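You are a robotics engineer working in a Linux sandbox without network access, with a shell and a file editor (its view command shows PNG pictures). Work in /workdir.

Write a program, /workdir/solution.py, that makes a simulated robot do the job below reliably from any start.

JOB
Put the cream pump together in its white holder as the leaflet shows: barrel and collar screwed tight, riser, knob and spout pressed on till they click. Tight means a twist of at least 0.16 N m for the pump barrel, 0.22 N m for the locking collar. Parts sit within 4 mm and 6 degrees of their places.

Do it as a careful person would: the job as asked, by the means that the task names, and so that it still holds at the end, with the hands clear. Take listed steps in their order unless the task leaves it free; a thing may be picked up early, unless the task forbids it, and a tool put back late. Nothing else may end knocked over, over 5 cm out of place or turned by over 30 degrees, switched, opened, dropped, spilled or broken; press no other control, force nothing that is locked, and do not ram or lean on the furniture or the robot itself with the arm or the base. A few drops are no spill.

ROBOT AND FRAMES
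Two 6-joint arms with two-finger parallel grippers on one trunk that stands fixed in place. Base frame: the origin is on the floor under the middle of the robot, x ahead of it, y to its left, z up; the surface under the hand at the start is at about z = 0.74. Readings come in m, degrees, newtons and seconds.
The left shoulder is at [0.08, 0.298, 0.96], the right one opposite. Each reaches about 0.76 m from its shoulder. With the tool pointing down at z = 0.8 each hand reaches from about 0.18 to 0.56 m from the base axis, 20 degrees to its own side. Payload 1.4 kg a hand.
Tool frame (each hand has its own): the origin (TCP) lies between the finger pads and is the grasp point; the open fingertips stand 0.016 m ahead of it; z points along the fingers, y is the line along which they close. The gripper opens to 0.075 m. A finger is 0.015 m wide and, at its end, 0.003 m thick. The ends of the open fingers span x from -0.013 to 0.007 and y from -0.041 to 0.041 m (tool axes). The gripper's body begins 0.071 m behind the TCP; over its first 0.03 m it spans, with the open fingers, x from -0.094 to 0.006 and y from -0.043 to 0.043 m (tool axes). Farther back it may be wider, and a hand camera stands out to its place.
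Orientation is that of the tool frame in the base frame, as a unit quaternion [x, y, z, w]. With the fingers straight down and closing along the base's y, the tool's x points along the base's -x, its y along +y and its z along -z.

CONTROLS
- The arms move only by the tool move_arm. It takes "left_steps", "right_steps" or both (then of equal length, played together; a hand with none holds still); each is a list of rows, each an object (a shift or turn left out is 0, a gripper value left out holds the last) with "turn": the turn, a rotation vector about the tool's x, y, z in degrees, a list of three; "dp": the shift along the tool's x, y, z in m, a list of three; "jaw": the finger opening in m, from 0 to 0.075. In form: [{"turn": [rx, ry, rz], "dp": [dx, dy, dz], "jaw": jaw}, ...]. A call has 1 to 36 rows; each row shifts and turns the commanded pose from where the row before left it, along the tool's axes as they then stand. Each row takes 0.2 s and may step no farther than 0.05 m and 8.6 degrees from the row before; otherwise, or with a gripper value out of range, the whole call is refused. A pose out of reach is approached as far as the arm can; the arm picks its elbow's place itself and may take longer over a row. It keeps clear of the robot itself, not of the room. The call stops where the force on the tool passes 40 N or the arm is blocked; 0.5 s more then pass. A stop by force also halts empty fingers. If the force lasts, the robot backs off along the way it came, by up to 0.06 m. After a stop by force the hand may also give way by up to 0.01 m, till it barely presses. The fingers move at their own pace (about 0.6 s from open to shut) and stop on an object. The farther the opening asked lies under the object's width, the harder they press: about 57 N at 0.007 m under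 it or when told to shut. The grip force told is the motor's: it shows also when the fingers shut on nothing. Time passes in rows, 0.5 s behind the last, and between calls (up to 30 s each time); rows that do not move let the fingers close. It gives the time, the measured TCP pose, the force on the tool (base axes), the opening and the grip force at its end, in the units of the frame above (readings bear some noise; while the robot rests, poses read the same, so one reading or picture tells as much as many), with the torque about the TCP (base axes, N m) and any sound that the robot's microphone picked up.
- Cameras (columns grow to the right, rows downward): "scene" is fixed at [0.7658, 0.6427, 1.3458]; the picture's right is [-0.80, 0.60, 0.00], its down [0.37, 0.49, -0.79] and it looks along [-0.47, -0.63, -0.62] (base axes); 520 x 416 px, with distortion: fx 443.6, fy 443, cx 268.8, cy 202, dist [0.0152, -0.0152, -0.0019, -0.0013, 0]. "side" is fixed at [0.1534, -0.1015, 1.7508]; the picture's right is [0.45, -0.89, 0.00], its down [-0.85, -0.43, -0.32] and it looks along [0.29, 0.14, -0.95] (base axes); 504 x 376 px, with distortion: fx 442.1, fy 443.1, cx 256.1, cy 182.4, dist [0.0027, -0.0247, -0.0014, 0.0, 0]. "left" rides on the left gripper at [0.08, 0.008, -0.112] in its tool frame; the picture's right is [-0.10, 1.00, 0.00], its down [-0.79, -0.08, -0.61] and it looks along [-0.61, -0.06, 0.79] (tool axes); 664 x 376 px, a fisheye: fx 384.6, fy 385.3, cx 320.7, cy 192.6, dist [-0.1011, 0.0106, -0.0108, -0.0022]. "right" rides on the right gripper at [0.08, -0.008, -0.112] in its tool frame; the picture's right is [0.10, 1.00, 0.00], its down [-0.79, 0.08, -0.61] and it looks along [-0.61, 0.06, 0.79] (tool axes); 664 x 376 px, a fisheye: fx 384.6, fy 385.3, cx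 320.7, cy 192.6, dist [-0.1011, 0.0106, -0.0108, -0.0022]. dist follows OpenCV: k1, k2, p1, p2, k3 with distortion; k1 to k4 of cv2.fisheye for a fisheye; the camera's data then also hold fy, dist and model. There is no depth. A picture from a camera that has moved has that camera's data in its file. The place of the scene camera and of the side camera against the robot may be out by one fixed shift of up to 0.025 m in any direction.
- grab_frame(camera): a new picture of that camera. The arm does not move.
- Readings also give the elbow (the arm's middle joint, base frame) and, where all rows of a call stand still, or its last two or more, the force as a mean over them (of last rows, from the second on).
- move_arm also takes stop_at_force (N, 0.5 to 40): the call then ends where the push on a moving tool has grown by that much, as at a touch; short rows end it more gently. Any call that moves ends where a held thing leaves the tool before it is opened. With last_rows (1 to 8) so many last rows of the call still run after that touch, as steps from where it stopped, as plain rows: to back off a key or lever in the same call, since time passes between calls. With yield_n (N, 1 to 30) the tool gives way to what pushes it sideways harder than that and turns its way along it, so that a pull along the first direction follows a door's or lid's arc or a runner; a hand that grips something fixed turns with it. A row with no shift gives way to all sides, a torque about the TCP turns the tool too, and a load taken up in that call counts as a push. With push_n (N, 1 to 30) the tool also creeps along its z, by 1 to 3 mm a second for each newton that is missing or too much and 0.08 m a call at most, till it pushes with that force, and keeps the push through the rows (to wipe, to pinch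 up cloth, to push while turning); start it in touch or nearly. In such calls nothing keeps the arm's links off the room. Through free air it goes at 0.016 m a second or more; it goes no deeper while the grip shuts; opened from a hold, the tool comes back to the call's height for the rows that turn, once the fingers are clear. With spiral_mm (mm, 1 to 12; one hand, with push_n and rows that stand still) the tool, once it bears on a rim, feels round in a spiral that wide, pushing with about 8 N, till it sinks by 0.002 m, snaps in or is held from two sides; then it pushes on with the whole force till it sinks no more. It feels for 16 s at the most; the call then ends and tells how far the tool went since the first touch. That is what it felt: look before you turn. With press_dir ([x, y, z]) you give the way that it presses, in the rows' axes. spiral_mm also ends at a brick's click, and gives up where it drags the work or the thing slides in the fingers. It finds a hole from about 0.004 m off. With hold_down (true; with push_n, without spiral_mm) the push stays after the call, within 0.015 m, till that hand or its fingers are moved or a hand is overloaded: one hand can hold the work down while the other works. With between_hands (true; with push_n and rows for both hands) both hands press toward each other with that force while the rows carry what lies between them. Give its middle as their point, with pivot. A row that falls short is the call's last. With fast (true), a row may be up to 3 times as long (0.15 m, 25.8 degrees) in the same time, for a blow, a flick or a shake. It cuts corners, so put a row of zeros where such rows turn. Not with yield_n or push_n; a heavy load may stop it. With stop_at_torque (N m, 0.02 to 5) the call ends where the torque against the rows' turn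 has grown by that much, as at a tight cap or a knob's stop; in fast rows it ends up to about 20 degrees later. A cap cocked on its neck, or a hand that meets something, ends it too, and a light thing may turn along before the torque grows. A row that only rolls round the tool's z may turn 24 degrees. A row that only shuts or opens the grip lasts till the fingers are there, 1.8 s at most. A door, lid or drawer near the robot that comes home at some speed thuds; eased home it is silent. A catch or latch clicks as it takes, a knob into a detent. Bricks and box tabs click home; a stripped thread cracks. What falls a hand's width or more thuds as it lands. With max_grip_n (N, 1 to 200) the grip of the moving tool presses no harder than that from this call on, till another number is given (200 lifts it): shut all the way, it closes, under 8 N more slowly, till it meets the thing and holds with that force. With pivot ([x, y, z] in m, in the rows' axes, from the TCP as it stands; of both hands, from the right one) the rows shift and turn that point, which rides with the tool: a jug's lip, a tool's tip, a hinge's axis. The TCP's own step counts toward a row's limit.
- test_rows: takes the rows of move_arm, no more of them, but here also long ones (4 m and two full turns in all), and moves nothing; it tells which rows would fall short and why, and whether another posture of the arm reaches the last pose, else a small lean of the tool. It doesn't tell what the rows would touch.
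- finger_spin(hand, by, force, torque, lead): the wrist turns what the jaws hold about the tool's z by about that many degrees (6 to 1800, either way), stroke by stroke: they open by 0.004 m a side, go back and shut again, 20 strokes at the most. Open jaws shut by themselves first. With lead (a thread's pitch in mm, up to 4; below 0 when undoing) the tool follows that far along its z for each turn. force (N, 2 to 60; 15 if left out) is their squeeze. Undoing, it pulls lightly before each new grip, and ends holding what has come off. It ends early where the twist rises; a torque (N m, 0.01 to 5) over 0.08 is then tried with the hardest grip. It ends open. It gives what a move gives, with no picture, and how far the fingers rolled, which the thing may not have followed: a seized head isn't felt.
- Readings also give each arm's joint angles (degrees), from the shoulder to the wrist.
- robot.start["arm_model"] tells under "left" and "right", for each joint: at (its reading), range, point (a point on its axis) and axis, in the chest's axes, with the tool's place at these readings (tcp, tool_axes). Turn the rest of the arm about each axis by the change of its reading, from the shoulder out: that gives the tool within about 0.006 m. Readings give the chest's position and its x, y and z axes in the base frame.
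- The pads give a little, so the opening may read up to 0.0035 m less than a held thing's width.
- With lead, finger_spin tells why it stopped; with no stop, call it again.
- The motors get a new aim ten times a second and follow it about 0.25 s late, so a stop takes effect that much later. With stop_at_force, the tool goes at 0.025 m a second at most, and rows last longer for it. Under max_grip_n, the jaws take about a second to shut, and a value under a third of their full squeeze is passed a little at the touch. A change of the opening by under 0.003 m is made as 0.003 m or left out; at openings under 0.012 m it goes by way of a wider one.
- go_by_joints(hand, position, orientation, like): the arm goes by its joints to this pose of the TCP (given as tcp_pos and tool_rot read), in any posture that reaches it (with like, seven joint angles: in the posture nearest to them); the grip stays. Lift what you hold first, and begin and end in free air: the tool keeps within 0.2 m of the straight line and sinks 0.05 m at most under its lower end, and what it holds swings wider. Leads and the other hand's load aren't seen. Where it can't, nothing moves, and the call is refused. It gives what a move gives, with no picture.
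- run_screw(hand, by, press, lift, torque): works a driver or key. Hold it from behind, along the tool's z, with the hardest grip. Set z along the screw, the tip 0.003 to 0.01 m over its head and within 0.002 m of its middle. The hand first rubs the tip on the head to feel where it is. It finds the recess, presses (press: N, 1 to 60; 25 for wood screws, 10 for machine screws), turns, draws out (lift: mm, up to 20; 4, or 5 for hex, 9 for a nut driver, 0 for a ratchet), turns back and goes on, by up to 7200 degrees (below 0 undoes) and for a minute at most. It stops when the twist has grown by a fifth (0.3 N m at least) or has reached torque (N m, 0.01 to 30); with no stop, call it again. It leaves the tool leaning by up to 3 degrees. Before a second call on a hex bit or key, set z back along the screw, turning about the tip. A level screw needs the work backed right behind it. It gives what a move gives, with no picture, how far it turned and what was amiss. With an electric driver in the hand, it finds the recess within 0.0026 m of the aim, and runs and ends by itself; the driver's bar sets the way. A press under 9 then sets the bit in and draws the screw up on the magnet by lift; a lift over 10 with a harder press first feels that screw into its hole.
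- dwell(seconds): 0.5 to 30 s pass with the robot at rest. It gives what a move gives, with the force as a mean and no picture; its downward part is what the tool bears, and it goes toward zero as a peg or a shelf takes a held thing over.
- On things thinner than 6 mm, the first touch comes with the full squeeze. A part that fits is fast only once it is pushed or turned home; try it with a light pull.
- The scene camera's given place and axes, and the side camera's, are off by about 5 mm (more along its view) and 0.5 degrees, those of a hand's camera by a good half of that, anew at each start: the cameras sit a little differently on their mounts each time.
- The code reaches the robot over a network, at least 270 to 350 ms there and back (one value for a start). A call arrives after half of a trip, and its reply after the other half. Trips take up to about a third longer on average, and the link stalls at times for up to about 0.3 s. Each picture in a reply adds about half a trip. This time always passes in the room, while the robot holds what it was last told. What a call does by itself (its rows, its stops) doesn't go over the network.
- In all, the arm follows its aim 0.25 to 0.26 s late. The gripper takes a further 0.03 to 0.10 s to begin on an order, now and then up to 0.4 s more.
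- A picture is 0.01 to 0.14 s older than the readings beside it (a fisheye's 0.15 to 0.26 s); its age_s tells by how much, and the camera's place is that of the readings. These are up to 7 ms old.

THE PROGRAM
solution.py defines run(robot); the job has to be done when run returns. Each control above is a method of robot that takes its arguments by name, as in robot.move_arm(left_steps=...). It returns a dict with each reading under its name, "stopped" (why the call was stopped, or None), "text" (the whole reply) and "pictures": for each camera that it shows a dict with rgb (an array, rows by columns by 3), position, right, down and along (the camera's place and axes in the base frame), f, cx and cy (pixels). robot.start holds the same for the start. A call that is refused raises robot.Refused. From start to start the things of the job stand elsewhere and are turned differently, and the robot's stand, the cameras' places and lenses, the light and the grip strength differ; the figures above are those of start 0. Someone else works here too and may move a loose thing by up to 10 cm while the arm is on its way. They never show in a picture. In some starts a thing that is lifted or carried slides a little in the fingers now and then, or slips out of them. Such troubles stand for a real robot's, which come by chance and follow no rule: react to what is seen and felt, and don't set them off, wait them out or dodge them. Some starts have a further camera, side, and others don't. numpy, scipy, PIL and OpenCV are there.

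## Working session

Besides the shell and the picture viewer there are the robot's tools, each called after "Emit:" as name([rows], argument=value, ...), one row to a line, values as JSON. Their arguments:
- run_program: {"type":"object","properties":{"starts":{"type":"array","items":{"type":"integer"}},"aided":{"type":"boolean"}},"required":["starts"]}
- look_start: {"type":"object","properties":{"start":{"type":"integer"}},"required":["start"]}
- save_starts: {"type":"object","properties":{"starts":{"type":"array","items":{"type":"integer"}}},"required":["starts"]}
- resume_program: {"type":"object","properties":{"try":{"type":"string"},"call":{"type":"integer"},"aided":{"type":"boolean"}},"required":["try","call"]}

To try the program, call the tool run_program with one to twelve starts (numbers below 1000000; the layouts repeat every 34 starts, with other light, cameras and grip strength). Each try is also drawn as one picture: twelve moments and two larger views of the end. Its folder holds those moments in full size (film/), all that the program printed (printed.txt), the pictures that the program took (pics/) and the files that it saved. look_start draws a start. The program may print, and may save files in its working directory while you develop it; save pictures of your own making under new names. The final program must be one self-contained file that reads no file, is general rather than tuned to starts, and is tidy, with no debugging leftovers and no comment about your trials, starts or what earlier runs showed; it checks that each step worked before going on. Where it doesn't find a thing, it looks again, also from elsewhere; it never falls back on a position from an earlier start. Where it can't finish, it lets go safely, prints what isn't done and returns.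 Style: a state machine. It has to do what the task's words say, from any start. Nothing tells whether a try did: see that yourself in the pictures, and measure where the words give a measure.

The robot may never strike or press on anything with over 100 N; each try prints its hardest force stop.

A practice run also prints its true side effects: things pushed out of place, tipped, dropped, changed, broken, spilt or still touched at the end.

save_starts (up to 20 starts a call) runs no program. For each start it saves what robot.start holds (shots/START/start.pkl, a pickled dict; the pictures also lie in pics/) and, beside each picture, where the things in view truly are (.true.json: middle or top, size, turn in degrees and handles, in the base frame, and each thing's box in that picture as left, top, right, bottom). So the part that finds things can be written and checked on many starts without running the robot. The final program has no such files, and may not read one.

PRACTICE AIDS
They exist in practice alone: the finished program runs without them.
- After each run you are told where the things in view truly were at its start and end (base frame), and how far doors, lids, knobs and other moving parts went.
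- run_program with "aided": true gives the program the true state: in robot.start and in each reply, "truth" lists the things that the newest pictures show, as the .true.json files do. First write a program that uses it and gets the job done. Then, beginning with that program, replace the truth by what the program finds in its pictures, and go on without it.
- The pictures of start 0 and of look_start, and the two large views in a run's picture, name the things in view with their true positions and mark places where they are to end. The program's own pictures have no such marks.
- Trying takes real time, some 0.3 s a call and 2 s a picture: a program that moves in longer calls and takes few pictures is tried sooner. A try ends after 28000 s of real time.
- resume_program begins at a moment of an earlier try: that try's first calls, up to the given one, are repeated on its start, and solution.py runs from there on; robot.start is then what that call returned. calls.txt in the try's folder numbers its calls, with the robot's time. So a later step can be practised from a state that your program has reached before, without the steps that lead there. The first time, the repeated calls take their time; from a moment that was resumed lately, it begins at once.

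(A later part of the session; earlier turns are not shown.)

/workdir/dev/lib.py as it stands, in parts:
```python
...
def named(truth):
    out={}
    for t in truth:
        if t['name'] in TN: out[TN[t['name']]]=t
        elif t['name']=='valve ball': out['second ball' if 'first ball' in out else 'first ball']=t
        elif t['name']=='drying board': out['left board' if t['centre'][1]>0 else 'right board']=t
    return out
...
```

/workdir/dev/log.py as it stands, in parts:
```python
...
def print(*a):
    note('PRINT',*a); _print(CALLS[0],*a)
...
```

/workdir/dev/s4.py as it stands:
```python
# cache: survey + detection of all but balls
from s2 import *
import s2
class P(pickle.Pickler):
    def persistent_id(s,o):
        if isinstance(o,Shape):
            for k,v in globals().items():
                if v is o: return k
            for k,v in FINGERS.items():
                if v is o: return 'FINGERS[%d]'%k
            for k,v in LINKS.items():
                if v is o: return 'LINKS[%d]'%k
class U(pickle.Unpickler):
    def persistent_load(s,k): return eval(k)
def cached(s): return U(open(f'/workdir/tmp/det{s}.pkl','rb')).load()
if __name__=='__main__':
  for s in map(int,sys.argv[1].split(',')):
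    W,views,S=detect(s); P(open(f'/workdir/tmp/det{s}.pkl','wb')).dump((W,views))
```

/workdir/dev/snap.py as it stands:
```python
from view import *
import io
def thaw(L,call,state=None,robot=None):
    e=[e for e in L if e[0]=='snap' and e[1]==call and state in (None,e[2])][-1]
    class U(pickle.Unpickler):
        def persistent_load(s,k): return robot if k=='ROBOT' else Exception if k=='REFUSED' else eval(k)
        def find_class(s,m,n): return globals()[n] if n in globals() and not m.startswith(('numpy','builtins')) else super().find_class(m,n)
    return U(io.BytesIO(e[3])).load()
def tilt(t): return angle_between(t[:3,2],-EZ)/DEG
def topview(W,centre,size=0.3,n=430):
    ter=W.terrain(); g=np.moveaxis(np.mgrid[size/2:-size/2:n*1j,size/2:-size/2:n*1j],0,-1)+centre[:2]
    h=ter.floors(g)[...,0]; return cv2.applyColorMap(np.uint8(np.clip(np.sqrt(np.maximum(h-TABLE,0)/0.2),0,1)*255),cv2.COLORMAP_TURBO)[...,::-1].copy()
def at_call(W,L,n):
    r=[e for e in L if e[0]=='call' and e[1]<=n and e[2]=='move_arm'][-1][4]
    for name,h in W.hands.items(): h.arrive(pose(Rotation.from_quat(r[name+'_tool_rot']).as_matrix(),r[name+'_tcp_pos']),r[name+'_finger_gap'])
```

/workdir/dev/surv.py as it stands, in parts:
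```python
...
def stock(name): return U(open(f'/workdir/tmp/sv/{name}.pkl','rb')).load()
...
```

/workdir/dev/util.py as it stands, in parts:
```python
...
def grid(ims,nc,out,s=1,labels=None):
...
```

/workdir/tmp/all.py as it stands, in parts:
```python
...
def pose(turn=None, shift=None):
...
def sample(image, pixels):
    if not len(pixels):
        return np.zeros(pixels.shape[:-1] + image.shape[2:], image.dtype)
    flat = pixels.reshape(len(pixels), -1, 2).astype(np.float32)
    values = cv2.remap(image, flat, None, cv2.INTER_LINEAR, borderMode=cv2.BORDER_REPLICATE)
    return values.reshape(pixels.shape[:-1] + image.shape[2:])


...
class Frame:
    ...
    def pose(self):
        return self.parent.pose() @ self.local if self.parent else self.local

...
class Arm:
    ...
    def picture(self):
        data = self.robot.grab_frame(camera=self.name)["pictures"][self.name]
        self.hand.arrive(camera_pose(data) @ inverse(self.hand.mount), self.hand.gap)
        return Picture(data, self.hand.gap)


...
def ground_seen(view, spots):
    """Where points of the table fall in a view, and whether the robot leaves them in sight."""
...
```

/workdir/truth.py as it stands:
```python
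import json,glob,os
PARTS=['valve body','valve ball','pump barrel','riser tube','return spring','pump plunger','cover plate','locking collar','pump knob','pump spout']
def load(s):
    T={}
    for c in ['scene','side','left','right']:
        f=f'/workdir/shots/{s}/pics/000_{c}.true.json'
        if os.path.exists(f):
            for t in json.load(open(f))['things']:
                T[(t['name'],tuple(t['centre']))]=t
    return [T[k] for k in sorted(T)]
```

Emit:
run_program(starts=[49,50,51,52,53,54,55,56,57,58,59,60])

```text
start 49: the program ran to its end; ended at 1537 s after 874 calls; force stops 0; side effects: none; picture: runs/034_start49/film.png
truly, at the start (base frame, m): valve body middle [0.252, 0.116, 0.76], turned 100.0 degrees; valve ball middle [0.5, 0.324, 0.747], turned 167.0 degrees; valve ball middle [0.418, 0.119, 0.755], turned -30.0 degrees; return spring middle [0.254, -0.021, 0.767], turned -141.0 degrees; pump plunger middle [0.526, 0.042, 0.777], turned -19.0 degrees; cover plate middle [0.272, -0.183, 0.751], turned -56.0 degrees; pump barrel middle [0.547, 0.242, 0.76], turned 103.0 degrees; riser tube middle [0.448, -0.3, 0.808], turned -90.0 degrees; locking collar middle [0.551, -0.229, 0.75], turned 104.0 degrees; pump knob middle [0.302, -0.336, 0.76], turned 88.0 degrees; pump spout middle [0.449, -0.375, 0.779], turned -90.0 degrees; drying board middle [0.398, 0.195, 0.752], turned -90.0 degrees; drying board middle [0.398, -0.3, 0.76], turned -90.0 degrees; leaflet middle [0.729, 0.038, 0.873], turned -98.0 degrees
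truly, at the end (base frame, m): valve body middle [0.438, -0.049, 0.768], turned -90.0 degrees; valve ball middle [0.438, -0.084, 0.763], turned 64.0 degrees; valve ball middle [0.439, -0.019, 0.769], turned 68.0 degrees; return spring middle [0.439, -0.02, 0.805], turned 146.0 degrees; pump plunger middle [0.439, -0.019, 0.87], turned -30.0 degrees; cover plate middle [0.438, -0.051, 0.851], turned -88.0 degrees; pump barrel middle [0.439, -0.02, 0.819], turned 164.0 degrees; riser tube middle [0.438, -0.084, 0.835], turned -71.0 degrees; locking collar middle [0.439, -0.02, 0.867], turned 133.0 degrees; pump knob middle [0.439, -0.019, 0.91], turned -167.0 degrees; pump spout middle [0.414, -0.084, 0.897], turned -90.0 degrees; green plug middle [0.25, 0.508, 0.747], turned -90.0 degrees; red plug middle [0.334, 0.508, 0.747], turned -90.0 degrees; blue plug middle [0.292, 0.578, 0.747], turned -90.0 degrees; yellow plug middle [0.376, 0.578, 0.747], turned -90.0 degrees; drying board middle [0.398, -0.3, 0.76], turned -90.0 degrees
125 Setback: the body is not on its seat.
226 The body is in place.
255 The first ball is in place.
285 The second ball is in place.
429 The barrel is in place.
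466 The riser is in place.
511 The spring is in place.
555 The plunger is in place.
614 The cover is in place.
768 The collar is in place.
825 The knob is in place.
872 The spout is in place.
874 The pump is together.

start 50: the program ran to its end; ended at 1432 s after 824 calls; force stops 0; side effects: none; picture: runs/034_start50/film.png
truly, at the start (base frame, m): valve body middle [0.262, 0.119, 0.768], turned 180.0 degrees; valve ball middle [0.242, -0.067, 0.747], turned -30.0 degrees; valve ball middle [0.479, 0.302, 0.747], turned -88.0 degrees; return spring middle [0.329, -0.197, 0.767], turned -90.0 degrees; pump plunger middle [0.306, -0.044, 0.777], turned 97.0 degrees; cover plate middle [0.41, -0.323, 0.754], turned 78.0 degrees; pump barrel middle [0.245, -0.185, 0.76], turned -131.0 degrees; riser tube middle [0.473, -0.38, 0.808], turned -102.0 degrees; locking collar middle [0.454, -0.144, 0.754], turned -156.0 degrees; pump knob middle [0.26, -0.341, 0.752], turned 45.0 degrees; pump spout middle [0.457, -0.454, 0.779], turned -102.0 degrees; drying board middle [0.334, 0.135, 0.752], turned -87.0 degrees; drying board middle [0.424, -0.369, 0.76], turned -102.0 degrees; leaflet middle [0.683, -0.108, 0.873], turned -90.0 degrees; red plug middle [0.284, 0.458, 0.747], turned -90.0 degrees; green plug middle [0.2, 0.458, 0.747], turned -90.0 degrees
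truly, at the end (base frame, m): valve body middle [0.388, -0.099, 0.768], turned -90.0 degrees; valve ball middle [0.388, -0.133, 0.763], turned -3.0 degrees; return spring middle [0.389, -0.071, 0.805], turned -7.0 degrees; pump plunger middle [0.389, -0.069, 0.87], turned 49.0 degrees; cover plate middle [0.388, -0.1, 0.851], turned -92.0 degrees; pump barrel middle [0.388, -0.07, 0.819], turned -121.0 degrees; riser tube middle [0.388, -0.134, 0.835], turned -69.0 degrees; locking collar middle [0.388, -0.07, 0.867], turned 5.0 degrees; pump knob middle [0.389, -0.069, 0.91], turned 13.0 degrees; pump spout middle [0.364, -0.133, 0.897], turned -91.0 degrees; red plug middle [0.284, 0.458, 0.747], turned -90.0 degrees; green plug middle [0.2, 0.458, 0.747], turned -90.0 degrees; blue plug middle [0.242, 0.528, 0.747], turned -90.0 degrees; yellow plug middle [0.326, 0.528, 0.747], turned -90.0 degrees; drying board middle [0.424, -0.369, 0.76], turned -102.0 degrees; drying board middle [0.334, 0.135, 0.752], turned -87.0 degrees
85 The body is in place.
108 The first ball is in place.
139 The second ball is in place.
304 The barrel is in place.
348 The riser is in place.
400 The spring is in place.
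437 The plunger is in place.
504 The cover is in place.
518 Setback: missed the collar.
728 The collar is in place.
787 The knob is in place.
822 The spout is in place.
824 The pump is together.

start 51: the program ran to its end; ended at 1273 s after 777 calls; force stops 0; side effects: none; picture: runs/034_start51/film.png
truly, at the start (base frame, m): valve body middle [0.603, 0.257, 0.76], turned 129.0 degrees; valve ball middle [0.299, 0.068, 0.747], turned -159.0 degrees; valve ball middle [0.632, 0.009, 0.747], turned -29.0 degrees; return spring middle [0.337, 0.413, 0.767], turned -3.0 degrees; pump plunger middle [0.552, -0.097, 0.777], turned -85.0 degrees; cover plate middle [0.496, -0.412, 0.751], turned -15.0 degrees; pump barrel middle [0.353, -0.077, 0.76], turned -170.0 degrees; riser tube middle [0.448, -0.25, 0.808], turned -90.0 degrees; locking collar middle [0.576, -0.211, 0.75], turned -81.0 degrees; pump knob middle [0.257, -0.258, 0.752], turned -120.0 degrees; pump spout middle [0.449, -0.325, 0.779], turned -90.0 degrees; drying board middle [0.398, -0.25, 0.76], turned -90.0 degrees; green plug middle [0.25, 0.558, 0.747], turned -90.0 degrees; red plug middle [0.334, 0.558, 0.747], turned -90.0 degrees; blue plug middle [0.292, 0.628, 0.747], turned -90.0 degrees; yellow plug middle [0.376, 0.628, 0.747], turned -90.0 degrees
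truly, at the end (base frame, m): valve body middle [0.438, 0.002, 0.768], turned -90.0 degrees; valve ball middle [0.439, 0.03, 0.769], turned 84.0 degrees; valve ball middle [0.438, -0.034, 0.763], turned -40.0 degrees; return spring middle [0.438, 0.03, 0.805], turned 9.0 degrees; pump plunger middle [0.439, 0.031, 0.87], turned -59.0 degrees; cover plate middle [0.439, 0.0, 0.851], turned -91.0 degrees; pump barrel middle [0.439, 0.031, 0.819], turned 149.0 degrees; riser tube middle [0.438, -0.033, 0.835], turned -82.0 degrees; locking collar middle [0.439, 0.031, 0.867], turned -61.0 degrees; pump knob middle [0.439, 0.031, 0.91], turned -7.0 degrees; pump spout middle [0.414, -0.033, 0.897], turned -90.0 degrees; green plug middle [0.25, 0.558, 0.747], turned -90.0 degrees; red plug middle [0.334, 0.558, 0.747], turned -90.0 degrees; blue plug middle [0.292, 0.628, 0.747], turned -90.0 degrees; yellow plug middle [0.376, 0.628, 0.747], turned -90.0 degrees; yellow price ticket middle [0.4, -0.729, 0.77], turned -90.0 degrees
98 The body is in place.
125 The first ball is in place.
155 The second ball is in place.
291 The barrel is in place.
345 The riser is in place.
395 The spring is in place.
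439 The plunger is in place.
520 The cover is in place.
673 The collar is in place.
727 The knob is in place.
775 The spout is in place.
777 The pump is together.

start 52: the program ran to its end; ended at 1250 s after 760 calls; force stops 0; side effects: none; picture: runs/034_start52/film.png
truly, at the start (base frame, m): valve body middle [0.416, 0.374, 0.767], turned -15.0 degrees; valve ball middle [0.281, 0.341, 0.747], turned 70.0 degrees; valve ball middle [0.476, 0.137, 0.755], turned 61.0 degrees; return spring middle [0.269, 0.29, 0.752], turned -101.0 degrees; pump plunger middle [0.322, 0.083, 0.777], turned -27.0 degrees; cover plate middle [0.287, -0.046, 0.746], turned -117.0 degrees; pump barrel middle [0.562, 0.144, 0.76], turned 120.0 degrees; riser tube middle [0.448, -0.25, 0.808], turned -90.0 degrees; locking collar middle [0.604, -0.342, 0.75], turned 168.0 degrees; pump knob middle [0.367, -0.27, 0.76], turned -125.0 degrees; pump spout middle [0.449, -0.325, 0.779], turned -90.0 degrees; drying board middle [0.398, 0.245, 0.752], turned -90.0 degrees; drying board middle [0.398, -0.25, 0.76], turned -90.0 degrees; red plug middle [0.334, 0.558, 0.747], turned -90.0 degrees; leaflet middle [0.735, 0.026, 0.873], turned -91.0 degrees; green plug middle [0.25, 0.558, 0.747], turned -90.0 degrees
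truly, at the end (base frame, m): valve body middle [0.438, 0.002, 0.768], turned -90.0 degrees; valve ball middle [0.438, -0.034, 0.763], turned -146.0 degrees; return spring middle [0.438, 0.032, 0.805], turned 47.0 degrees; pump plunger middle [0.439, 0.031, 0.87], turned 29.0 degrees; cover plate middle [0.438, 0.0, 0.851], turned -89.0 degrees; pump barrel middle [0.439, 0.031, 0.819], turned 112.0 degrees; riser tube middle [0.438, -0.033, 0.835], turned -83.0 degrees; locking collar middle [0.439, 0.03, 0.867], turned -173.0 degrees; pump knob middle [0.439, 0.031, 0.91], turned -18.0 degrees; pump spout middle [0.414, -0.034, 0.897], turned -90.0 degrees; green plug middle [0.25, 0.558, 0.747], turned -90.0 degrees; red plug middle [0.334, 0.558, 0.747], turned -90.0 degrees; blue plug middle [0.292, 0.628, 0.747], turned -90.0 degrees; yellow plug middle [0.376, 0.628, 0.747], turned -90.0 degrees; drying board middle [0.398, -0.25, 0.76], turned -90.0 degrees; yellow price ticket middle [0.4, -0.729, 0.77], turned -90.0 degrees
86 The body is in place.
113 The first ball is in place.
140 The second ball is in place.
296 The barrel is in place.
343 The riser is in place.
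402 The spring is in place.
437 The plunger is in place.
490 The cover is in place.
651 The collar is in place.
712 The knob is in place.
758 The spout is in place.
760 The pump is together.

start 53: the program ran to its end; ended at 1359 s after 650 calls; force stops 0; side effects: none; picture: runs/034_start53/film.png
truly, at the start (base frame, m): valve body middle [0.337, 0.347, 0.767], turned 8.0 degrees; valve ball middle [0.56, 0.136, 0.747], turned 46.0 degrees; valve ball middle [0.451, 0.092, 0.747], turned -3.0 degrees; return spring middle [0.498, 0.414, 0.767], turned -136.0 degrees; pump plunger middle [0.633, 0.276, 0.777], turned 2.0 degrees; cover plate middle [0.605, 0.003, 0.746], turned 93.0 degrees; pump barrel middle [0.351, 0.242, 0.768], turned 52.0 degrees; riser tube middle [0.494, -0.236, 0.808], turned -91.0 degrees; locking collar middle [0.594, -0.228, 0.75], turned 158.0 degrees; pump knob middle [0.29, -0.33, 0.752], turned -69.0 degrees; pump spout middle [0.493, -0.311, 0.779], turned -91.0 degrees; drying board middle [0.448, 0.245, 0.752], turned -90.0 degrees; drying board middle [0.444, -0.236, 0.76], turned -91.0 degrees; red plug middle [0.384, 0.558, 0.747], turned -90.0 degrees; green plug middle [0.3, 0.558, 0.747], turned -90.0 degrees; yellow price ticket middle [0.45, -0.729, 0.77], turned -90.0 degrees
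truly, at the end (base frame, m): valve body middle [0.488, 0.002, 0.768], turned -90.0 degrees; return spring middle [0.488, 0.032, 0.805], turned 169.0 degrees; pump plunger middle [0.488, 0.03, 0.87], turned -21.0 degrees; cover plate middle [0.605, 0.003, 0.746], turned 93.0 degrees; pump barrel middle [0.488, 0.031, 0.819], turned 166.0 degrees; riser tube middle [0.488, -0.033, 0.835], turned -76.0 degrees; locking collar middle [0.594, -0.228, 0.75], turned 158.0 degrees; pump knob middle [0.29, -0.33, 0.752], turned -69.0 degrees; pump spout middle [0.493, -0.311, 0.779], turned -91.0 degrees; green plug middle [0.3, 0.558, 0.747], turned -90.0 degrees; red plug middle [0.384, 0.558, 0.747], turned -90.0 degrees; blue plug middle [0.342, 0.628, 0.747], turned -90.0 degrees; yellow plug middle [0.426, 0.628, 0.747], turned -90.0 degrees; yellow price ticket middle [0.45, -0.729, 0.77], turned -90.0 degrees; drying board middle [0.448, 0.245, 0.752], turned -90.0 degrees; drying board middle [0.444, -0.236, 0.76], turned -91.0 degrees
127 Setback: the body is not on its seat.
205 The body is in place.
236 The first ball is in place.
269 The second ball is in place.
414 The barrel is in place.
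457 The riser is in place.
500 The spring is in place.
537 The plunger is in place.
537 Setback: no way to bring the cover.
575 Setback: no way to bring the cover.
612 Setback: no way to bring the cover.
650 Setback: no way to bring the cover.
650 Not done: cover, collar, knob, spout

start 54: the program ran to its end; ended at 1370 s after 778 calls; force stops 0; side effects: none; picture: runs/034_start54/film.png
truly, at the start (base frame, m): valve body middle [0.562, 0.169, 0.76], turned -76.0 degrees; valve ball middle [0.285, 0.158, 0.755], turned -122.0 degrees; valve ball middle [0.321, 0.036, 0.755], turned -174.0 degrees; return spring middle [0.475, -0.011, 0.767], turned -73.0 degrees; pump plunger middle [0.469, 0.111, 0.777], turned -171.0 degrees; cover plate middle [0.359, -0.524, 0.751], turned 30.0 degrees; pump barrel middle [0.249, 0.211, 0.768], turned -21.0 degrees; riser tube middle [0.484, -0.393, 0.808], turned -88.0 degrees; locking collar middle [0.453, -0.18, 0.754], turned 89.0 degrees; pump knob middle [0.254, -0.279, 0.752], turned 136.0 degrees; pump spout middle [0.487, -0.468, 0.779], turned -88.0 degrees; drying board middle [0.33, 0.122, 0.752], turned -90.0 degrees; drying board middle [0.434, -0.394, 0.76], turned -88.0 degrees; leaflet middle [0.668, -0.125, 0.873], turned -85.0 degrees; red plug middle [0.284, 0.408, 0.747], turned -90.0 degrees; green plug middle [0.2, 0.408, 0.747], turned -90.0 degrees
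truly, at the end (base frame, m): valve body middle [0.388, -0.149, 0.768], turned -90.0 degrees; valve ball middle [0.388, -0.184, 0.763], turned 52.0 degrees; valve ball middle [0.389, -0.119, 0.769], turned -164.0 degrees; return spring middle [0.389, -0.121, 0.805], turned -78.0 degrees; pump plunger middle [0.389, -0.12, 0.87], turned -167.0 degrees; cover plate middle [0.388, -0.15, 0.851], turned -90.0 degrees; pump barrel middle [0.388, -0.12, 0.819], turned 104.0 degrees; riser tube middle [0.388, -0.184, 0.835], turned -50.0 degrees; locking collar middle [0.388, -0.12, 0.867], turned -100.0 degrees; pump knob middle [0.389, -0.12, 0.91], turned -36.0 degrees; pump spout middle [0.364, -0.184, 0.897], turned -90.0 degrees; blue plug middle [0.242, 0.478, 0.747], turned -90.0 degrees; green plug middle [0.2, 0.408, 0.747], turned -90.0 degrees; red plug middle [0.284, 0.408, 0.747], turned -90.0 degrees; yellow plug middle [0.326, 0.478, 0.747], turned -90.0 degrees; drying board middle [0.434, -0.395, 0.76], turned -88.0 degrees
86 The body is in place.
114 The first ball is in place.
149 The second ball is in place.
291 The barrel is in place.
331 The riser is in place.
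373 The spring is in place.
414 The plunger is in place.
463 The cover is in place.
675 The collar is in place.
733 The knob is in place.
776 The spout is in place.
778 The pump is together.

start 55: the program ran to its end; ended at 1294 s after 762 calls; force stops 0; side effects: none; picture: runs/034_start55/film.png
truly, at the start (base frame, m): valve body middle [0.588, 0.112, 0.76], turned -25.0 degrees; valve ball middle [0.231, -0.037, 0.747], turned -35.0 degrees; valve ball middle [0.473, 0.064, 0.747], turned 178.0 degrees; return spring middle [0.308, -0.024, 0.752], turned -9.0 degrees; pump plunger middle [0.498, -0.002, 0.777], turned -65.0 degrees; cover plate middle [0.497, -0.499, 0.746], turned 81.0 degrees; pump barrel middle [0.413, 0.23, 0.768], turned -115.0 degrees; riser tube middle [0.398, -0.4, 0.808], turned -90.0 degrees; locking collar middle [0.253, -0.215, 0.75], turned -144.0 degrees; pump knob middle [0.22, -0.294, 0.752], turned 151.0 degrees; pump spout middle [0.399, -0.475, 0.779], turned -90.0 degrees; drying board middle [0.332, 0.129, 0.752], turned -98.0 degrees; drying board middle [0.348, -0.4, 0.76], turned -90.0 degrees; red plug middle [0.284, 0.408, 0.747], turned -90.0 degrees; green plug middle [0.2, 0.408, 0.747], turned -90.0 degrees; leaflet middle [0.664, -0.196, 0.873], turned -98.0 degrees
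truly, at the end (base frame, m): valve body middle [0.388, -0.149, 0.768], turned -90.0 degrees; valve ball middle [0.387, -0.12, 0.769], turned -171.0 degrees; valve ball middle [0.387, -0.183, 0.763], turned 142.0 degrees; return spring middle [0.389, -0.12, 0.805], turned 76.0 degrees; pump plunger middle [0.388, -0.12, 0.87], turned -52.0 degrees; cover plate middle [0.388, -0.149, 0.85], turned -92.0 degrees; pump barrel middle [0.388, -0.12, 0.819], turned 42.0 degrees; riser tube middle [0.388, -0.184, 0.835], turned -62.0 degrees; locking collar middle [0.388, -0.12, 0.869], turned -75.0 degrees; pump knob middle [0.388, -0.12, 0.91], turned 81.0 degrees; pump spout middle [0.363, -0.184, 0.897], turned -90.0 degrees; green plug middle [0.2, 0.408, 0.747], turned -90.0 degrees; red plug middle [0.284, 0.408, 0.747], turned -90.0 degrees; yellow plug middle [0.326, 0.478, 0.747], turned -90.0 degrees; drying board middle [0.348, -0.4, 0.76], turned -90.0 degrees; drying board middle [0.332, 0.129, 0.752], turned -98.0 degrees
112 The body is in place.
139 The first ball is in place.
171 The second ball is in place.
326 The barrel is in place.
373 The riser is in place.
406 The spring is in place.
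445 The plunger is in place.
496 The cover is in place.
648 The collar is in place.
707 The knob is in place.
760 The spout is in place.
762 The pump is together.

start 56: the program ran to its end; ended at 968 s after 430 calls; force stops 0; side effects: pump ball0 on the floor; picture: runs/034_start56/film.png
truly, at the start (base frame, m): valve body middle [0.622, 0.433, 0.76], turned -37.0 degrees; valve ball middle [0.451, 0.302, 0.755], turned 5.0 degrees; valve ball middle [0.544, 0.338, 0.755], turned 125.0 degrees; return spring middle [0.312, 0.105, 0.767], turned 136.0 degrees; pump plunger middle [0.364, 0.359, 0.785], turned -28.0 degrees; cover plate middle [0.368, -0.002, 0.746], turned 44.0 degrees; pump barrel middle [0.626, 0.047, 0.761], turned -28.0 degrees; riser tube middle [0.498, -0.2, 0.808], turned -90.0 degrees; locking collar middle [0.385, 0.118, 0.75], turned -30.0 degrees; pump knob middle [0.65, -0.336, 0.752], turned -17.0 degrees; pump spout middle [0.499, -0.275, 0.779], turned -90.0 degrees; green plug middle [0.3, 0.608, 0.747], turned -90.0 degrees; blue plug middle [0.342, 0.678, 0.747], turned -90.0 degrees; red plug middle [0.384, 0.608, 0.747], turned -90.0 degrees; yellow plug middle [0.426, 0.678, 0.747], turned -90.0 degrees; drying board middle [0.448, -0.2, 0.76], turned -90.0 degrees
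truly, at the end (base frame, m): valve body middle [0.458, 0.034, 0.782], turned -95.0 degrees; valve ball middle [0.417, -0.068, 0.747], turned 30.0 degrees; return spring middle [0.313, 0.068, 0.752], turned 175.0 degrees; pump plunger middle [0.364, 0.359, 0.785], turned -28.0 degrees; cover plate middle [0.368, -0.008, 0.746], turned 41.0 degrees; pump barrel middle [0.404, 0.068, 0.768], turned 82.0 degrees; riser tube middle [0.498, -0.2, 0.808], turned -90.0 degrees; locking collar middle [0.34, 0.151, 0.75], turned -14.0 degrees; pump knob middle [0.65, -0.336, 0.752], turned -17.0 degrees; pump spout middle [0.499, -0.275, 0.779], turned -90.0 degrees; green plug middle [0.3, 0.608, 0.747], turned -90.0 degrees; red plug middle [0.384, 0.608, 0.747], turned -90.0 degrees; blue plug middle [0.342, 0.678, 0.747], turned -90.0 degrees; yellow price ticket middle [0.45, -0.679, 0.77], turned -90.0 degrees; drying board middle [0.448, 0.295, 0.752], turned -90.0 degrees; yellow plug middle [0.426, 0.678, 0.747], turned -90.0 degrees
54 Setback: the body slipped out of the fingers.
169 The body is in place.
196 The first ball is in place.
224 The second ball is in place.
296 Setback: the barrel slipped out of the fingers.
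349 Setback: the left hand met something.
412 Setback: the left hand met something.
415 Setback: the left hand met something.
430 Not done: barrel, riser, spring, plunger, cover, collar, knob, spout

start 57: the program ran to its end; ended at 1584 s after 884 calls; force stops 0; side effects: none; picture: runs/034_start57/film.png
truly, at the start (base frame, m): valve body middle [0.405, 0.242, 0.768], turned -35.0 degrees; valve ball middle [0.581, 0.291, 0.755], turned -106.0 degrees; valve ball middle [0.566, 0.232, 0.755], turned -88.0 degrees; return spring middle [0.525, 0.023, 0.767], turned -15.0 degrees; pump plunger middle [0.297, 0.153, 0.777], turned 149.0 degrees; cover plate middle [0.266, -0.396, 0.751], turned -117.0 degrees; pump barrel middle [0.472, 0.064, 0.76], turned -53.0 degrees; riser tube middle [0.446, -0.306, 0.808], turned -92.0 degrees; locking collar middle [0.38, -0.127, 0.755], turned -169.0 degrees; pump knob middle [0.553, -0.149, 0.752], turned -91.0 degrees; pump spout middle [0.445, -0.381, 0.779], turned -92.0 degrees; green plug middle [0.25, 0.508, 0.747], turned -90.0 degrees; red plug middle [0.334, 0.508, 0.747], turned -90.0 degrees; blue plug middle [0.292, 0.578, 0.747], turned -90.0 degrees; yellow plug middle [0.376, 0.578, 0.747], turned -90.0 degrees; drying board middle [0.396, -0.304, 0.76], turned -92.0 degrees
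truly, at the end (base frame, m): valve body middle [0.438, -0.049, 0.768], turned -90.0 degrees; return spring middle [0.44, -0.02, 0.805], turned -11.0 degrees; pump plunger middle [0.439, -0.019, 0.87], turned 107.0 degrees; cover plate middle [0.438, -0.049, 0.851], turned -92.0 degrees; pump barrel middle [0.438, -0.02, 0.819], turned -60.0 degrees; riser tube middle [0.438, -0.084, 0.835], turned -71.0 degrees; locking collar middle [0.438, -0.02, 0.867], turned -144.0 degrees; pump knob middle [0.439, -0.019, 0.91], turned -70.0 degrees; pump spout middle [0.414, -0.083, 0.897], turned -90.0 degrees; green plug middle [0.25, 0.508, 0.747], turned -90.0 degrees; red plug middle [0.334, 0.508, 0.747], turned -90.0 degrees; blue plug middle [0.292, 0.578, 0.747], turned -90.0 degrees; yellow plug middle [0.376, 0.578, 0.747], turned -90.0 degrees; drying board middle [0.396, -0.304, 0.76], turned -92.0 degrees; yellow price ticket middle [0.4, -0.779, 0.77], turned -90.0 degrees; drying board middle [0.489, 0.244, 0.752], turned -94.0 degrees
49 Setback: the left arm was stopped.
110 Setback: the right arm was stopped.
190 The body is in place.
219 The first ball is in place.
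250 The second ball is in place.
400 The barrel is in place.
456 The riser is in place.
512 The spring is in place.
555 The plunger is in place.
603 The cover is in place.
783 The collar is in place.
837 The knob is in place.
882 The spout is in place.
884 The pump is together.

start 58: the program ran to its end; ended at 1085 s after 421 calls; force stops 0; side effects: none; picture: runs/034_start58/film.png
truly, at the start (base frame, m): valve body middle [0.317, 0.395, 0.766], turned 112.0 degrees; valve ball middle [0.367, 0.198, 0.755], turned 85.0 degrees; valve ball middle [0.296, 0.282, 0.755], turned -93.0 degrees; return spring middle [0.508, 0.393, 0.752], turned -46.0 degrees; pump plunger middle [0.408, 0.084, 0.76], turned -20.0 degrees; cover plate middle [0.301, -0.417, 0.746], turned -27.0 degrees; pump barrel middle [0.431, 0.217, 0.768], turned 63.0 degrees; riser tube middle [0.338, -0.216, 0.808], turned -93.0 degrees; locking collar middle [0.236, 0.014, 0.75], turned -30.0 degrees; pump knob middle [0.45, -0.157, 0.752], turned -61.0 degrees; pump spout middle [0.334, -0.291, 0.779], turned -93.0 degrees; drying board middle [0.378, 0.251, 0.752], turned -92.0 degrees; drying board middle [0.288, -0.214, 0.76], turned -93.0 degrees; leaflet middle [0.642, 0.131, 0.873], turned -96.0 degrees; red plug middle [0.284, 0.558, 0.747], turned -90.0 degrees; green plug middle [0.2, 0.558, 0.747], turned -90.0 degrees
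truly, at the end (base frame, m): valve body middle [0.403, 0.024, 0.778], turned -65.0 degrees; valve ball middle [0.419, -0.007, 0.772], turned 123.0 degrees; valve ball middle [0.39, 0.05, 0.778], turned -47.0 degrees; return spring middle [0.508, 0.393, 0.752], turned -46.0 degrees; pump plunger middle [0.286, 0.079, 0.75], turned 21.0 degrees; cover plate middle [0.301, -0.417, 0.746], turned -27.0 degrees; pump barrel middle [0.431, 0.217, 0.769], turned 69.0 degrees; riser tube middle [0.338, -0.216, 0.808], turned -93.0 degrees; locking collar middle [0.236, 0.014, 0.75], turned -30.0 degrees; pump knob middle [0.45, -0.157, 0.752], turned -61.0 degrees; pump spout middle [0.334, -0.291, 0.779], turned -93.0 degrees; green plug middle [0.2, 0.558, 0.747], turned -90.0 degrees; red plug middle [0.284, 0.558, 0.747], turned -90.0 degrees; blue plug middle [0.242, 0.628, 0.747], turned -90.0 degrees; yellow plug middle [0.326, 0.628, 0.747], turned -90.0 degrees; yellow price ticket middle [0.35, -0.729, 0.77], turned -90.0 degrees
129 The body is in place.
152 The first ball is in place.
181 Setback: the second ball is not on its seat.
264 Setback: the second ball is not on its seat.
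346 Setback: the second ball is not on its seat.
421 Setback: no way to bring the second ball.
421 Not done: second ball, barrel, riser, spring, plunger, cover, collar, knob, spout

start 59: the program did not end by itself; ended at 597 s after 232 calls; force stops 0; side effects: none; picture: runs/034_start59/film.png
truly, at the start (base frame, m): valve body middle [0.347, 0.403, 0.76], turned -87.0 degrees; valve ball middle [0.442, 0.075, 0.755], turned 1.0 degrees; valve ball middle [0.446, 0.167, 0.755], turned 117.0 degrees; return spring middle [0.545, -0.036, 0.767], turned 177.0 degrees; pump plunger middle [0.216, 0.105, 0.777], turned -93.0 degrees; cover plate middle [0.243, -0.057, 0.746], turned 105.0 degrees; pump barrel middle [0.51, 0.266, 0.76], turned 158.0 degrees; riser tube middle [0.489, -0.303, 0.808], turned -97.0 degrees; locking collar middle [0.242, -0.295, 0.75], turned 45.0 degrees; pump knob middle [0.393, -0.239, 0.76], turned 135.0 degrees; pump spout middle [0.481, -0.378, 0.779], turned -97.0 degrees; drying board middle [0.348, 0.195, 0.752], turned -90.0 degrees; drying board middle [0.439, -0.298, 0.76], turned -97.0 degrees; leaflet middle [0.686, 0.008, 0.873], turned -91.0 degrees; red plug middle [0.284, 0.508, 0.747], turned -90.0 degrees; yellow price ticket middle [0.35, -0.779, 0.77], turned -90.0 degrees
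truly, at the end (base frame, m): valve body middle [0.387, -0.049, 0.768], turned -90.0 degrees; valve ball middle [0.442, -0.048, 0.747], turned 0.0 degrees; valve ball middle [0.387, -0.02, 0.769], turned 91.0 degrees; return spring middle [0.545, -0.036, 0.767], turned 177.0 degrees; pump plunger middle [0.216, 0.105, 0.777], turned -93.0 degrees; cover plate middle [0.243, -0.057, 0.746], turned 105.0 degrees; pump barrel middle [0.51, 0.266, 0.76], turned 158.0 degrees; riser tube middle [0.489, -0.303, 0.808], turned -97.0 degrees; locking collar middle [0.242, -0.295, 0.75], turned 45.0 degrees; pump knob middle [0.393, -0.239, 0.76], turned 135.0 degrees; pump spout middle [0.481, -0.378, 0.779], turned -97.0 degrees; leaflet middle [0.686, 0.008, 0.873], turned -91.0 degrees; drying board middle [0.439, -0.298, 0.76], turned -97.0 degrees; drying board middle [0.348, 0.195, 0.752], turned -90.0 degrees; green plug middle [0.2, 0.508, 0.747], turned -90.0 degrees; red plug middle [0.284, 0.508, 0.747], turned -90.0 degrees
116 The body is in place.
123 Setback: the first ball is not on its seat.
189 The first ball is in place.
193 Setback: the second ball is not where it was.

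start 60: the program ran to its end; ended at 711 s after 236 calls; force stops 0; side effects: none; picture: runs/034_start60/film.png
truly, at the start (base frame, m): valve body middle [0.671, 0.296, 0.76], turned 84.0 degrees; valve ball middle [0.392, 0.056, 0.747], turned -75.0 degrees; valve ball middle [0.589, 0.254, 0.747], turned -36.0 degrees; return spring middle [0.344, 0.09, 0.767], turned 176.0 degrees; pump plunger middle [0.341, 0.283, 0.785], turned -107.0 degrees; cover plate middle [0.549, -0.212, 0.751], turned 34.0 degrees; pump barrel middle [0.343, 0.005, 0.76], turned 0.0 degrees; riser tube middle [0.454, -0.231, 0.808], turned -68.0 degrees; locking collar middle [0.414, -0.048, 0.75], turned 59.0 degrees; pump knob middle [0.638, -0.344, 0.752], turned 2.0 degrees; pump spout middle [0.483, -0.3, 0.779], turned -68.0 degrees; drying board middle [0.427, 0.26, 0.752], turned -97.0 degrees; drying board middle [0.408, -0.249, 0.76], turned -68.0 degrees; yellow price ticket middle [0.45, -0.729, 0.77], turned -90.0 degrees; green price ticket middle [0.45, -0.792, 0.77], turned -90.0 degrees; lane divider middle [0.548, -0.729, 0.769], turned -90.0 degrees
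truly, at the end (base frame, m): valve body middle [0.188, 0.09, 0.101], turned -165.0 degrees; valve ball middle [0.392, 0.056, 0.747], turned -75.0 degrees; valve ball middle [0.589, 0.254, 0.747], turned -36.0 degrees; return spring middle [0.344, 0.09, 0.767], turned 176.0 degrees; pump plunger middle [0.341, 0.283, 0.785], turned -107.0 degrees; cover plate middle [0.549, -0.212, 0.751], turned 34.0 degrees; pump barrel middle [0.343, 0.005, 0.76], turned 0.0 degrees; riser tube middle [0.454, -0.231, 0.808], turned -68.0 degrees; locking collar middle [0.414, -0.048, 0.75], turned 59.0 degrees; pump knob middle [0.638, -0.344, 0.752], turned 2.0 degrees; pump spout middle [0.483, -0.3, 0.779], turned -68.0 degrees; green plug middle [0.3, 0.558, 0.747], turned -90.0 degrees; red plug middle [0.384, 0.558, 0.747], turned -90.0 degrees; blue plug middle [0.342, 0.628, 0.747], turned -90.0 degrees; yellow plug middle [0.426, 0.628, 0.747], turned -90.0 degrees; drying board middle [0.408, -0.249, 0.76], turned -68.0 degrees
72 Setback: the body is not where it was.
114 Setback: the body is not where it was.
196 Setback: the body is not on its seat.
236 Setback: no way to bring the body.
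236 Not done: body, first ball, second ball, barrel, riser, spring, plunger, cover, collar, knob, spout
```

```bash
cd /workdir
ls runs/034_start59; tail -5 runs/034_start59/printed.txt; tail -8 runs/034_start59/calls.txt | cut -c1-200; head -c 1500 runs/034_start59/notes.txt
```

```text
calls.txt
film
film.png
pics
printed.txt
solution.py
116 The body is in place.
123 Setback: the first ball is not on its seat.
189 The first ball is in place.
193 Setback: the second ball is not where it was.
225 562.2 s grab_frame
226 565.9 s move_arm
227 566.2 s grab_frame
228 569.2 s move_arm
229 569.5 s grab_frame
230 577.5 s move_arm
231 596.5 s move_arm
232 596.8 s grab_framehead: cannot open 'runs/034_start59/notes.txt' for reading: No such file or directory
```

```bash
cd /workdir && grep -v "^[0-9]*      " runs/034_start60/notes.txt | cut -c1-170 | head -90
```

```text
0 == start body t=0 cpu=1
4 == survey body t=4 cpu=1
44 == plan body t=108 cpu=55
44   plan body [682. 300. 761.] t0 y83 | left cost 7.3 at [35.  0. 33.] tilt 50>50 ('to', array([254., 108., 740.]), np.float64(1.0))
44 == fetch body t=108 cpu=63
46     look l body 0.75/96 body [679. 299. 761.] t0 y84
49     look l body 0.72/141 body [680. 299. 761.] t0 y83
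51     look l body 0.73/142 body [680. 299. 761.] t0 y83
52   < grip strain [1.  0.2 0.5] F [-8. -0.  3.] gap 31.5 off [ 0.   0.  -0.1  0.   0.8  0.5]
54     look l body 0.69/136 [-96.6 -97.5  46.   25.7 -35.   29. ]
54 == shift body t=152 cpu=64
56     look l body 0.64/138 [-96.6 -97.7  45.7  25.4 -35.1  29.3]
66   > move_arm None heard: thud
67     look l body 0.15/92 body [253. 105. 760.] t2 y-0
67     NOT SEEN
67 == plan body t=170 cpu=65
67   plan body [253. 105. 760.] t2 y-0 | right cost 1.7 at [35.  0. 33.] tilt 18>20 seat
67 == fetch body t=170 cpu=67
70     look r body 0.04/124 body [253. 105. 760.] t2 y-0
70     NOT SEEN
71   < watch right True
72     look r body 0.19/123 body [253. 105. 760.] t2 y-0
72     NOT SEEN
72 PRINT Setback: the body is not where it was.
72 == recover body t=194 cpu=69
72 == survey body t=194 cpu=69
110 == plan body t=300 cpu=86
110   plan body [ 518. -453.  766.] t90 y-0 | right cost 12.5 at [35.  0. 33.] tilt 10>10 ('to', array([ 370., -233.,  774.]), np.float64(0.0))
110 == fetch body t=300 cpu=97
112     look r body 0.23/105 body [ 518. -453.  766.] t90 y-0
112     NOT SEEN
113   < watch right True
114     look r body 0.19/112 body [ 518. -453.  766.] t90 y-0
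114     NOT SEEN
114 PRINT Setback: the body is not where it was.
114 == recover body t=336 cpu=99
114 == survey body t=336 cpu=99
190 == plan body t=545 cpu=146
190   plan body [ 182. -168.  761.] t180 y96 | right cost 12.5 at [35.  0. 33.] tilt 80>10 ('to', array([ 370., -233.,  774.]), np.float64(0.0))
190 == check body t=545 cpu=146
191   < watch right True
192     look r holder 0.57/100 body 0.37/90 [ 0.  0.  0.  0. -0.  1.]
193   < watch right True
194     look r holder 0.68/134 body 0.18/86 [ 0.  0.  0.  0. -0.  1.]
195   < watch right True
196     look r holder 0.60/135 body 0.22/103 [ 0.  0.  0. -0.  0.  1.]
196   < measure False [0. 0. 0. 0. 0. 0.] strain [-0.5  1.8  1.1] F [-0.  0.  2.] gap 74.9
196 PRINT Setback: the body is not on its seat.
196 == recover body t=595 cpu=150
197 == survey body t=597 cpu=150
236 == plan body t=711 cpu=167
236 PRINT Setback: no way to bring the body.
236 == finish body t=711 cpu=170
236 PRINT Not done: body, first ball, second ball, barrel, riser, spring, plunger, cover, collar, knob, spout
```

View /workdir/runs/034_start60/film.png

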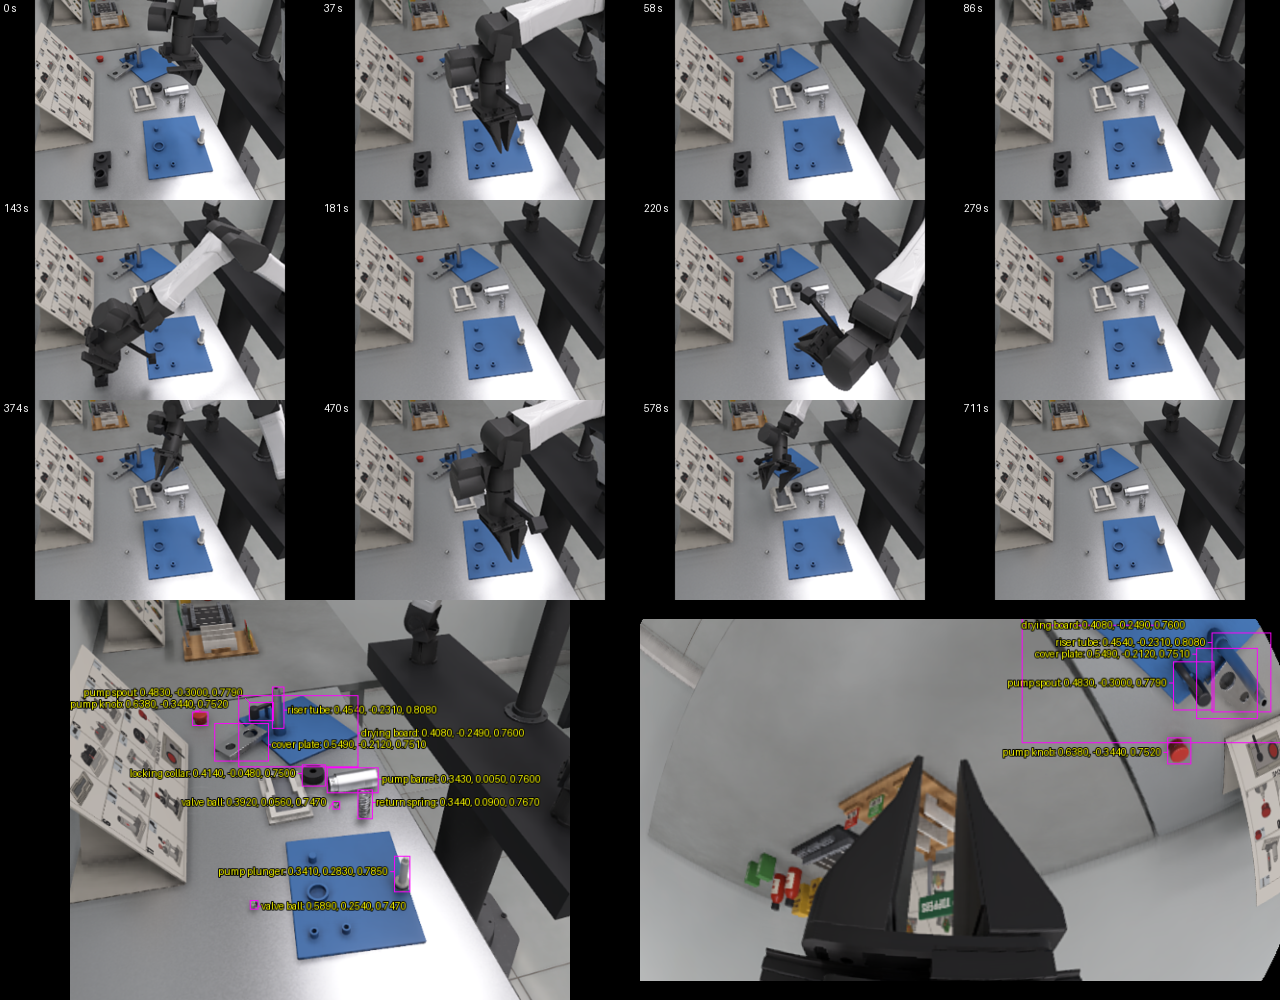

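```bash
cd /workdir/dev && cat > m1.py <<'E'
from surv import *
ims=[];lab=[]
for name in sys.argv[1:]:
    W,views=stock(name); H=W.things['holder'].pose()[:3,3]
    G=np.moveaxis(np.mgrid[0.34:-0.36:-0.002,0.7:-0.7:-0.002],0,-1)+H[:2]; acc=[]
    for v in views:
        px,vis=ground_seen(v,G); im=sample(v.picture.rgb,px).astype(np.float32); im[~vis]=np.nan; acc.append(im)
    import warnings; warnings.simplefilter('ignore')
    im=np.uint8(np.nan_to_num(np.nanmedian(acc,0)))
    for d in (0.2,0.24,0.28): im[int((0.34+d)/0.002),::6]=(255,0,0)
    for d in (-0.5,0.5,-0.4,0.4): im[::6,int((0.7-d)/0.002)]=(0,255,0)
    ims.append(im); lab.append('%s holder %s'%(name[-2:],H[:2].round(3)))
grid(ims,2,'/workdir/tmp/a.png',1,lab)
E
python m1.py 031_start0 030_start24 030_start21 032_start48 030_start5 030_start31; python - <<'E'
from lib import *
lo=[]
for s in range(34):
    T=load(s); n=named(T); 
    xs=[t['centre'][0] for k,t in n.items() if 'board' not in k]; lo.append(min(xs))
print(np.round(lo,2))
E
```

```text
[0.3  0.3  0.21 0.3  0.21 0.2  0.21 0.3  0.21 0.26 0.21 0.22 0.31 0.34 0.28 0.25 0.24 0.26 0.27 0.29 0.25 0.22 0.31 0.27 0.24 0.22 0.34 0.2  0.33 0.36 0.22 0.24 0.24
 0.27]
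```

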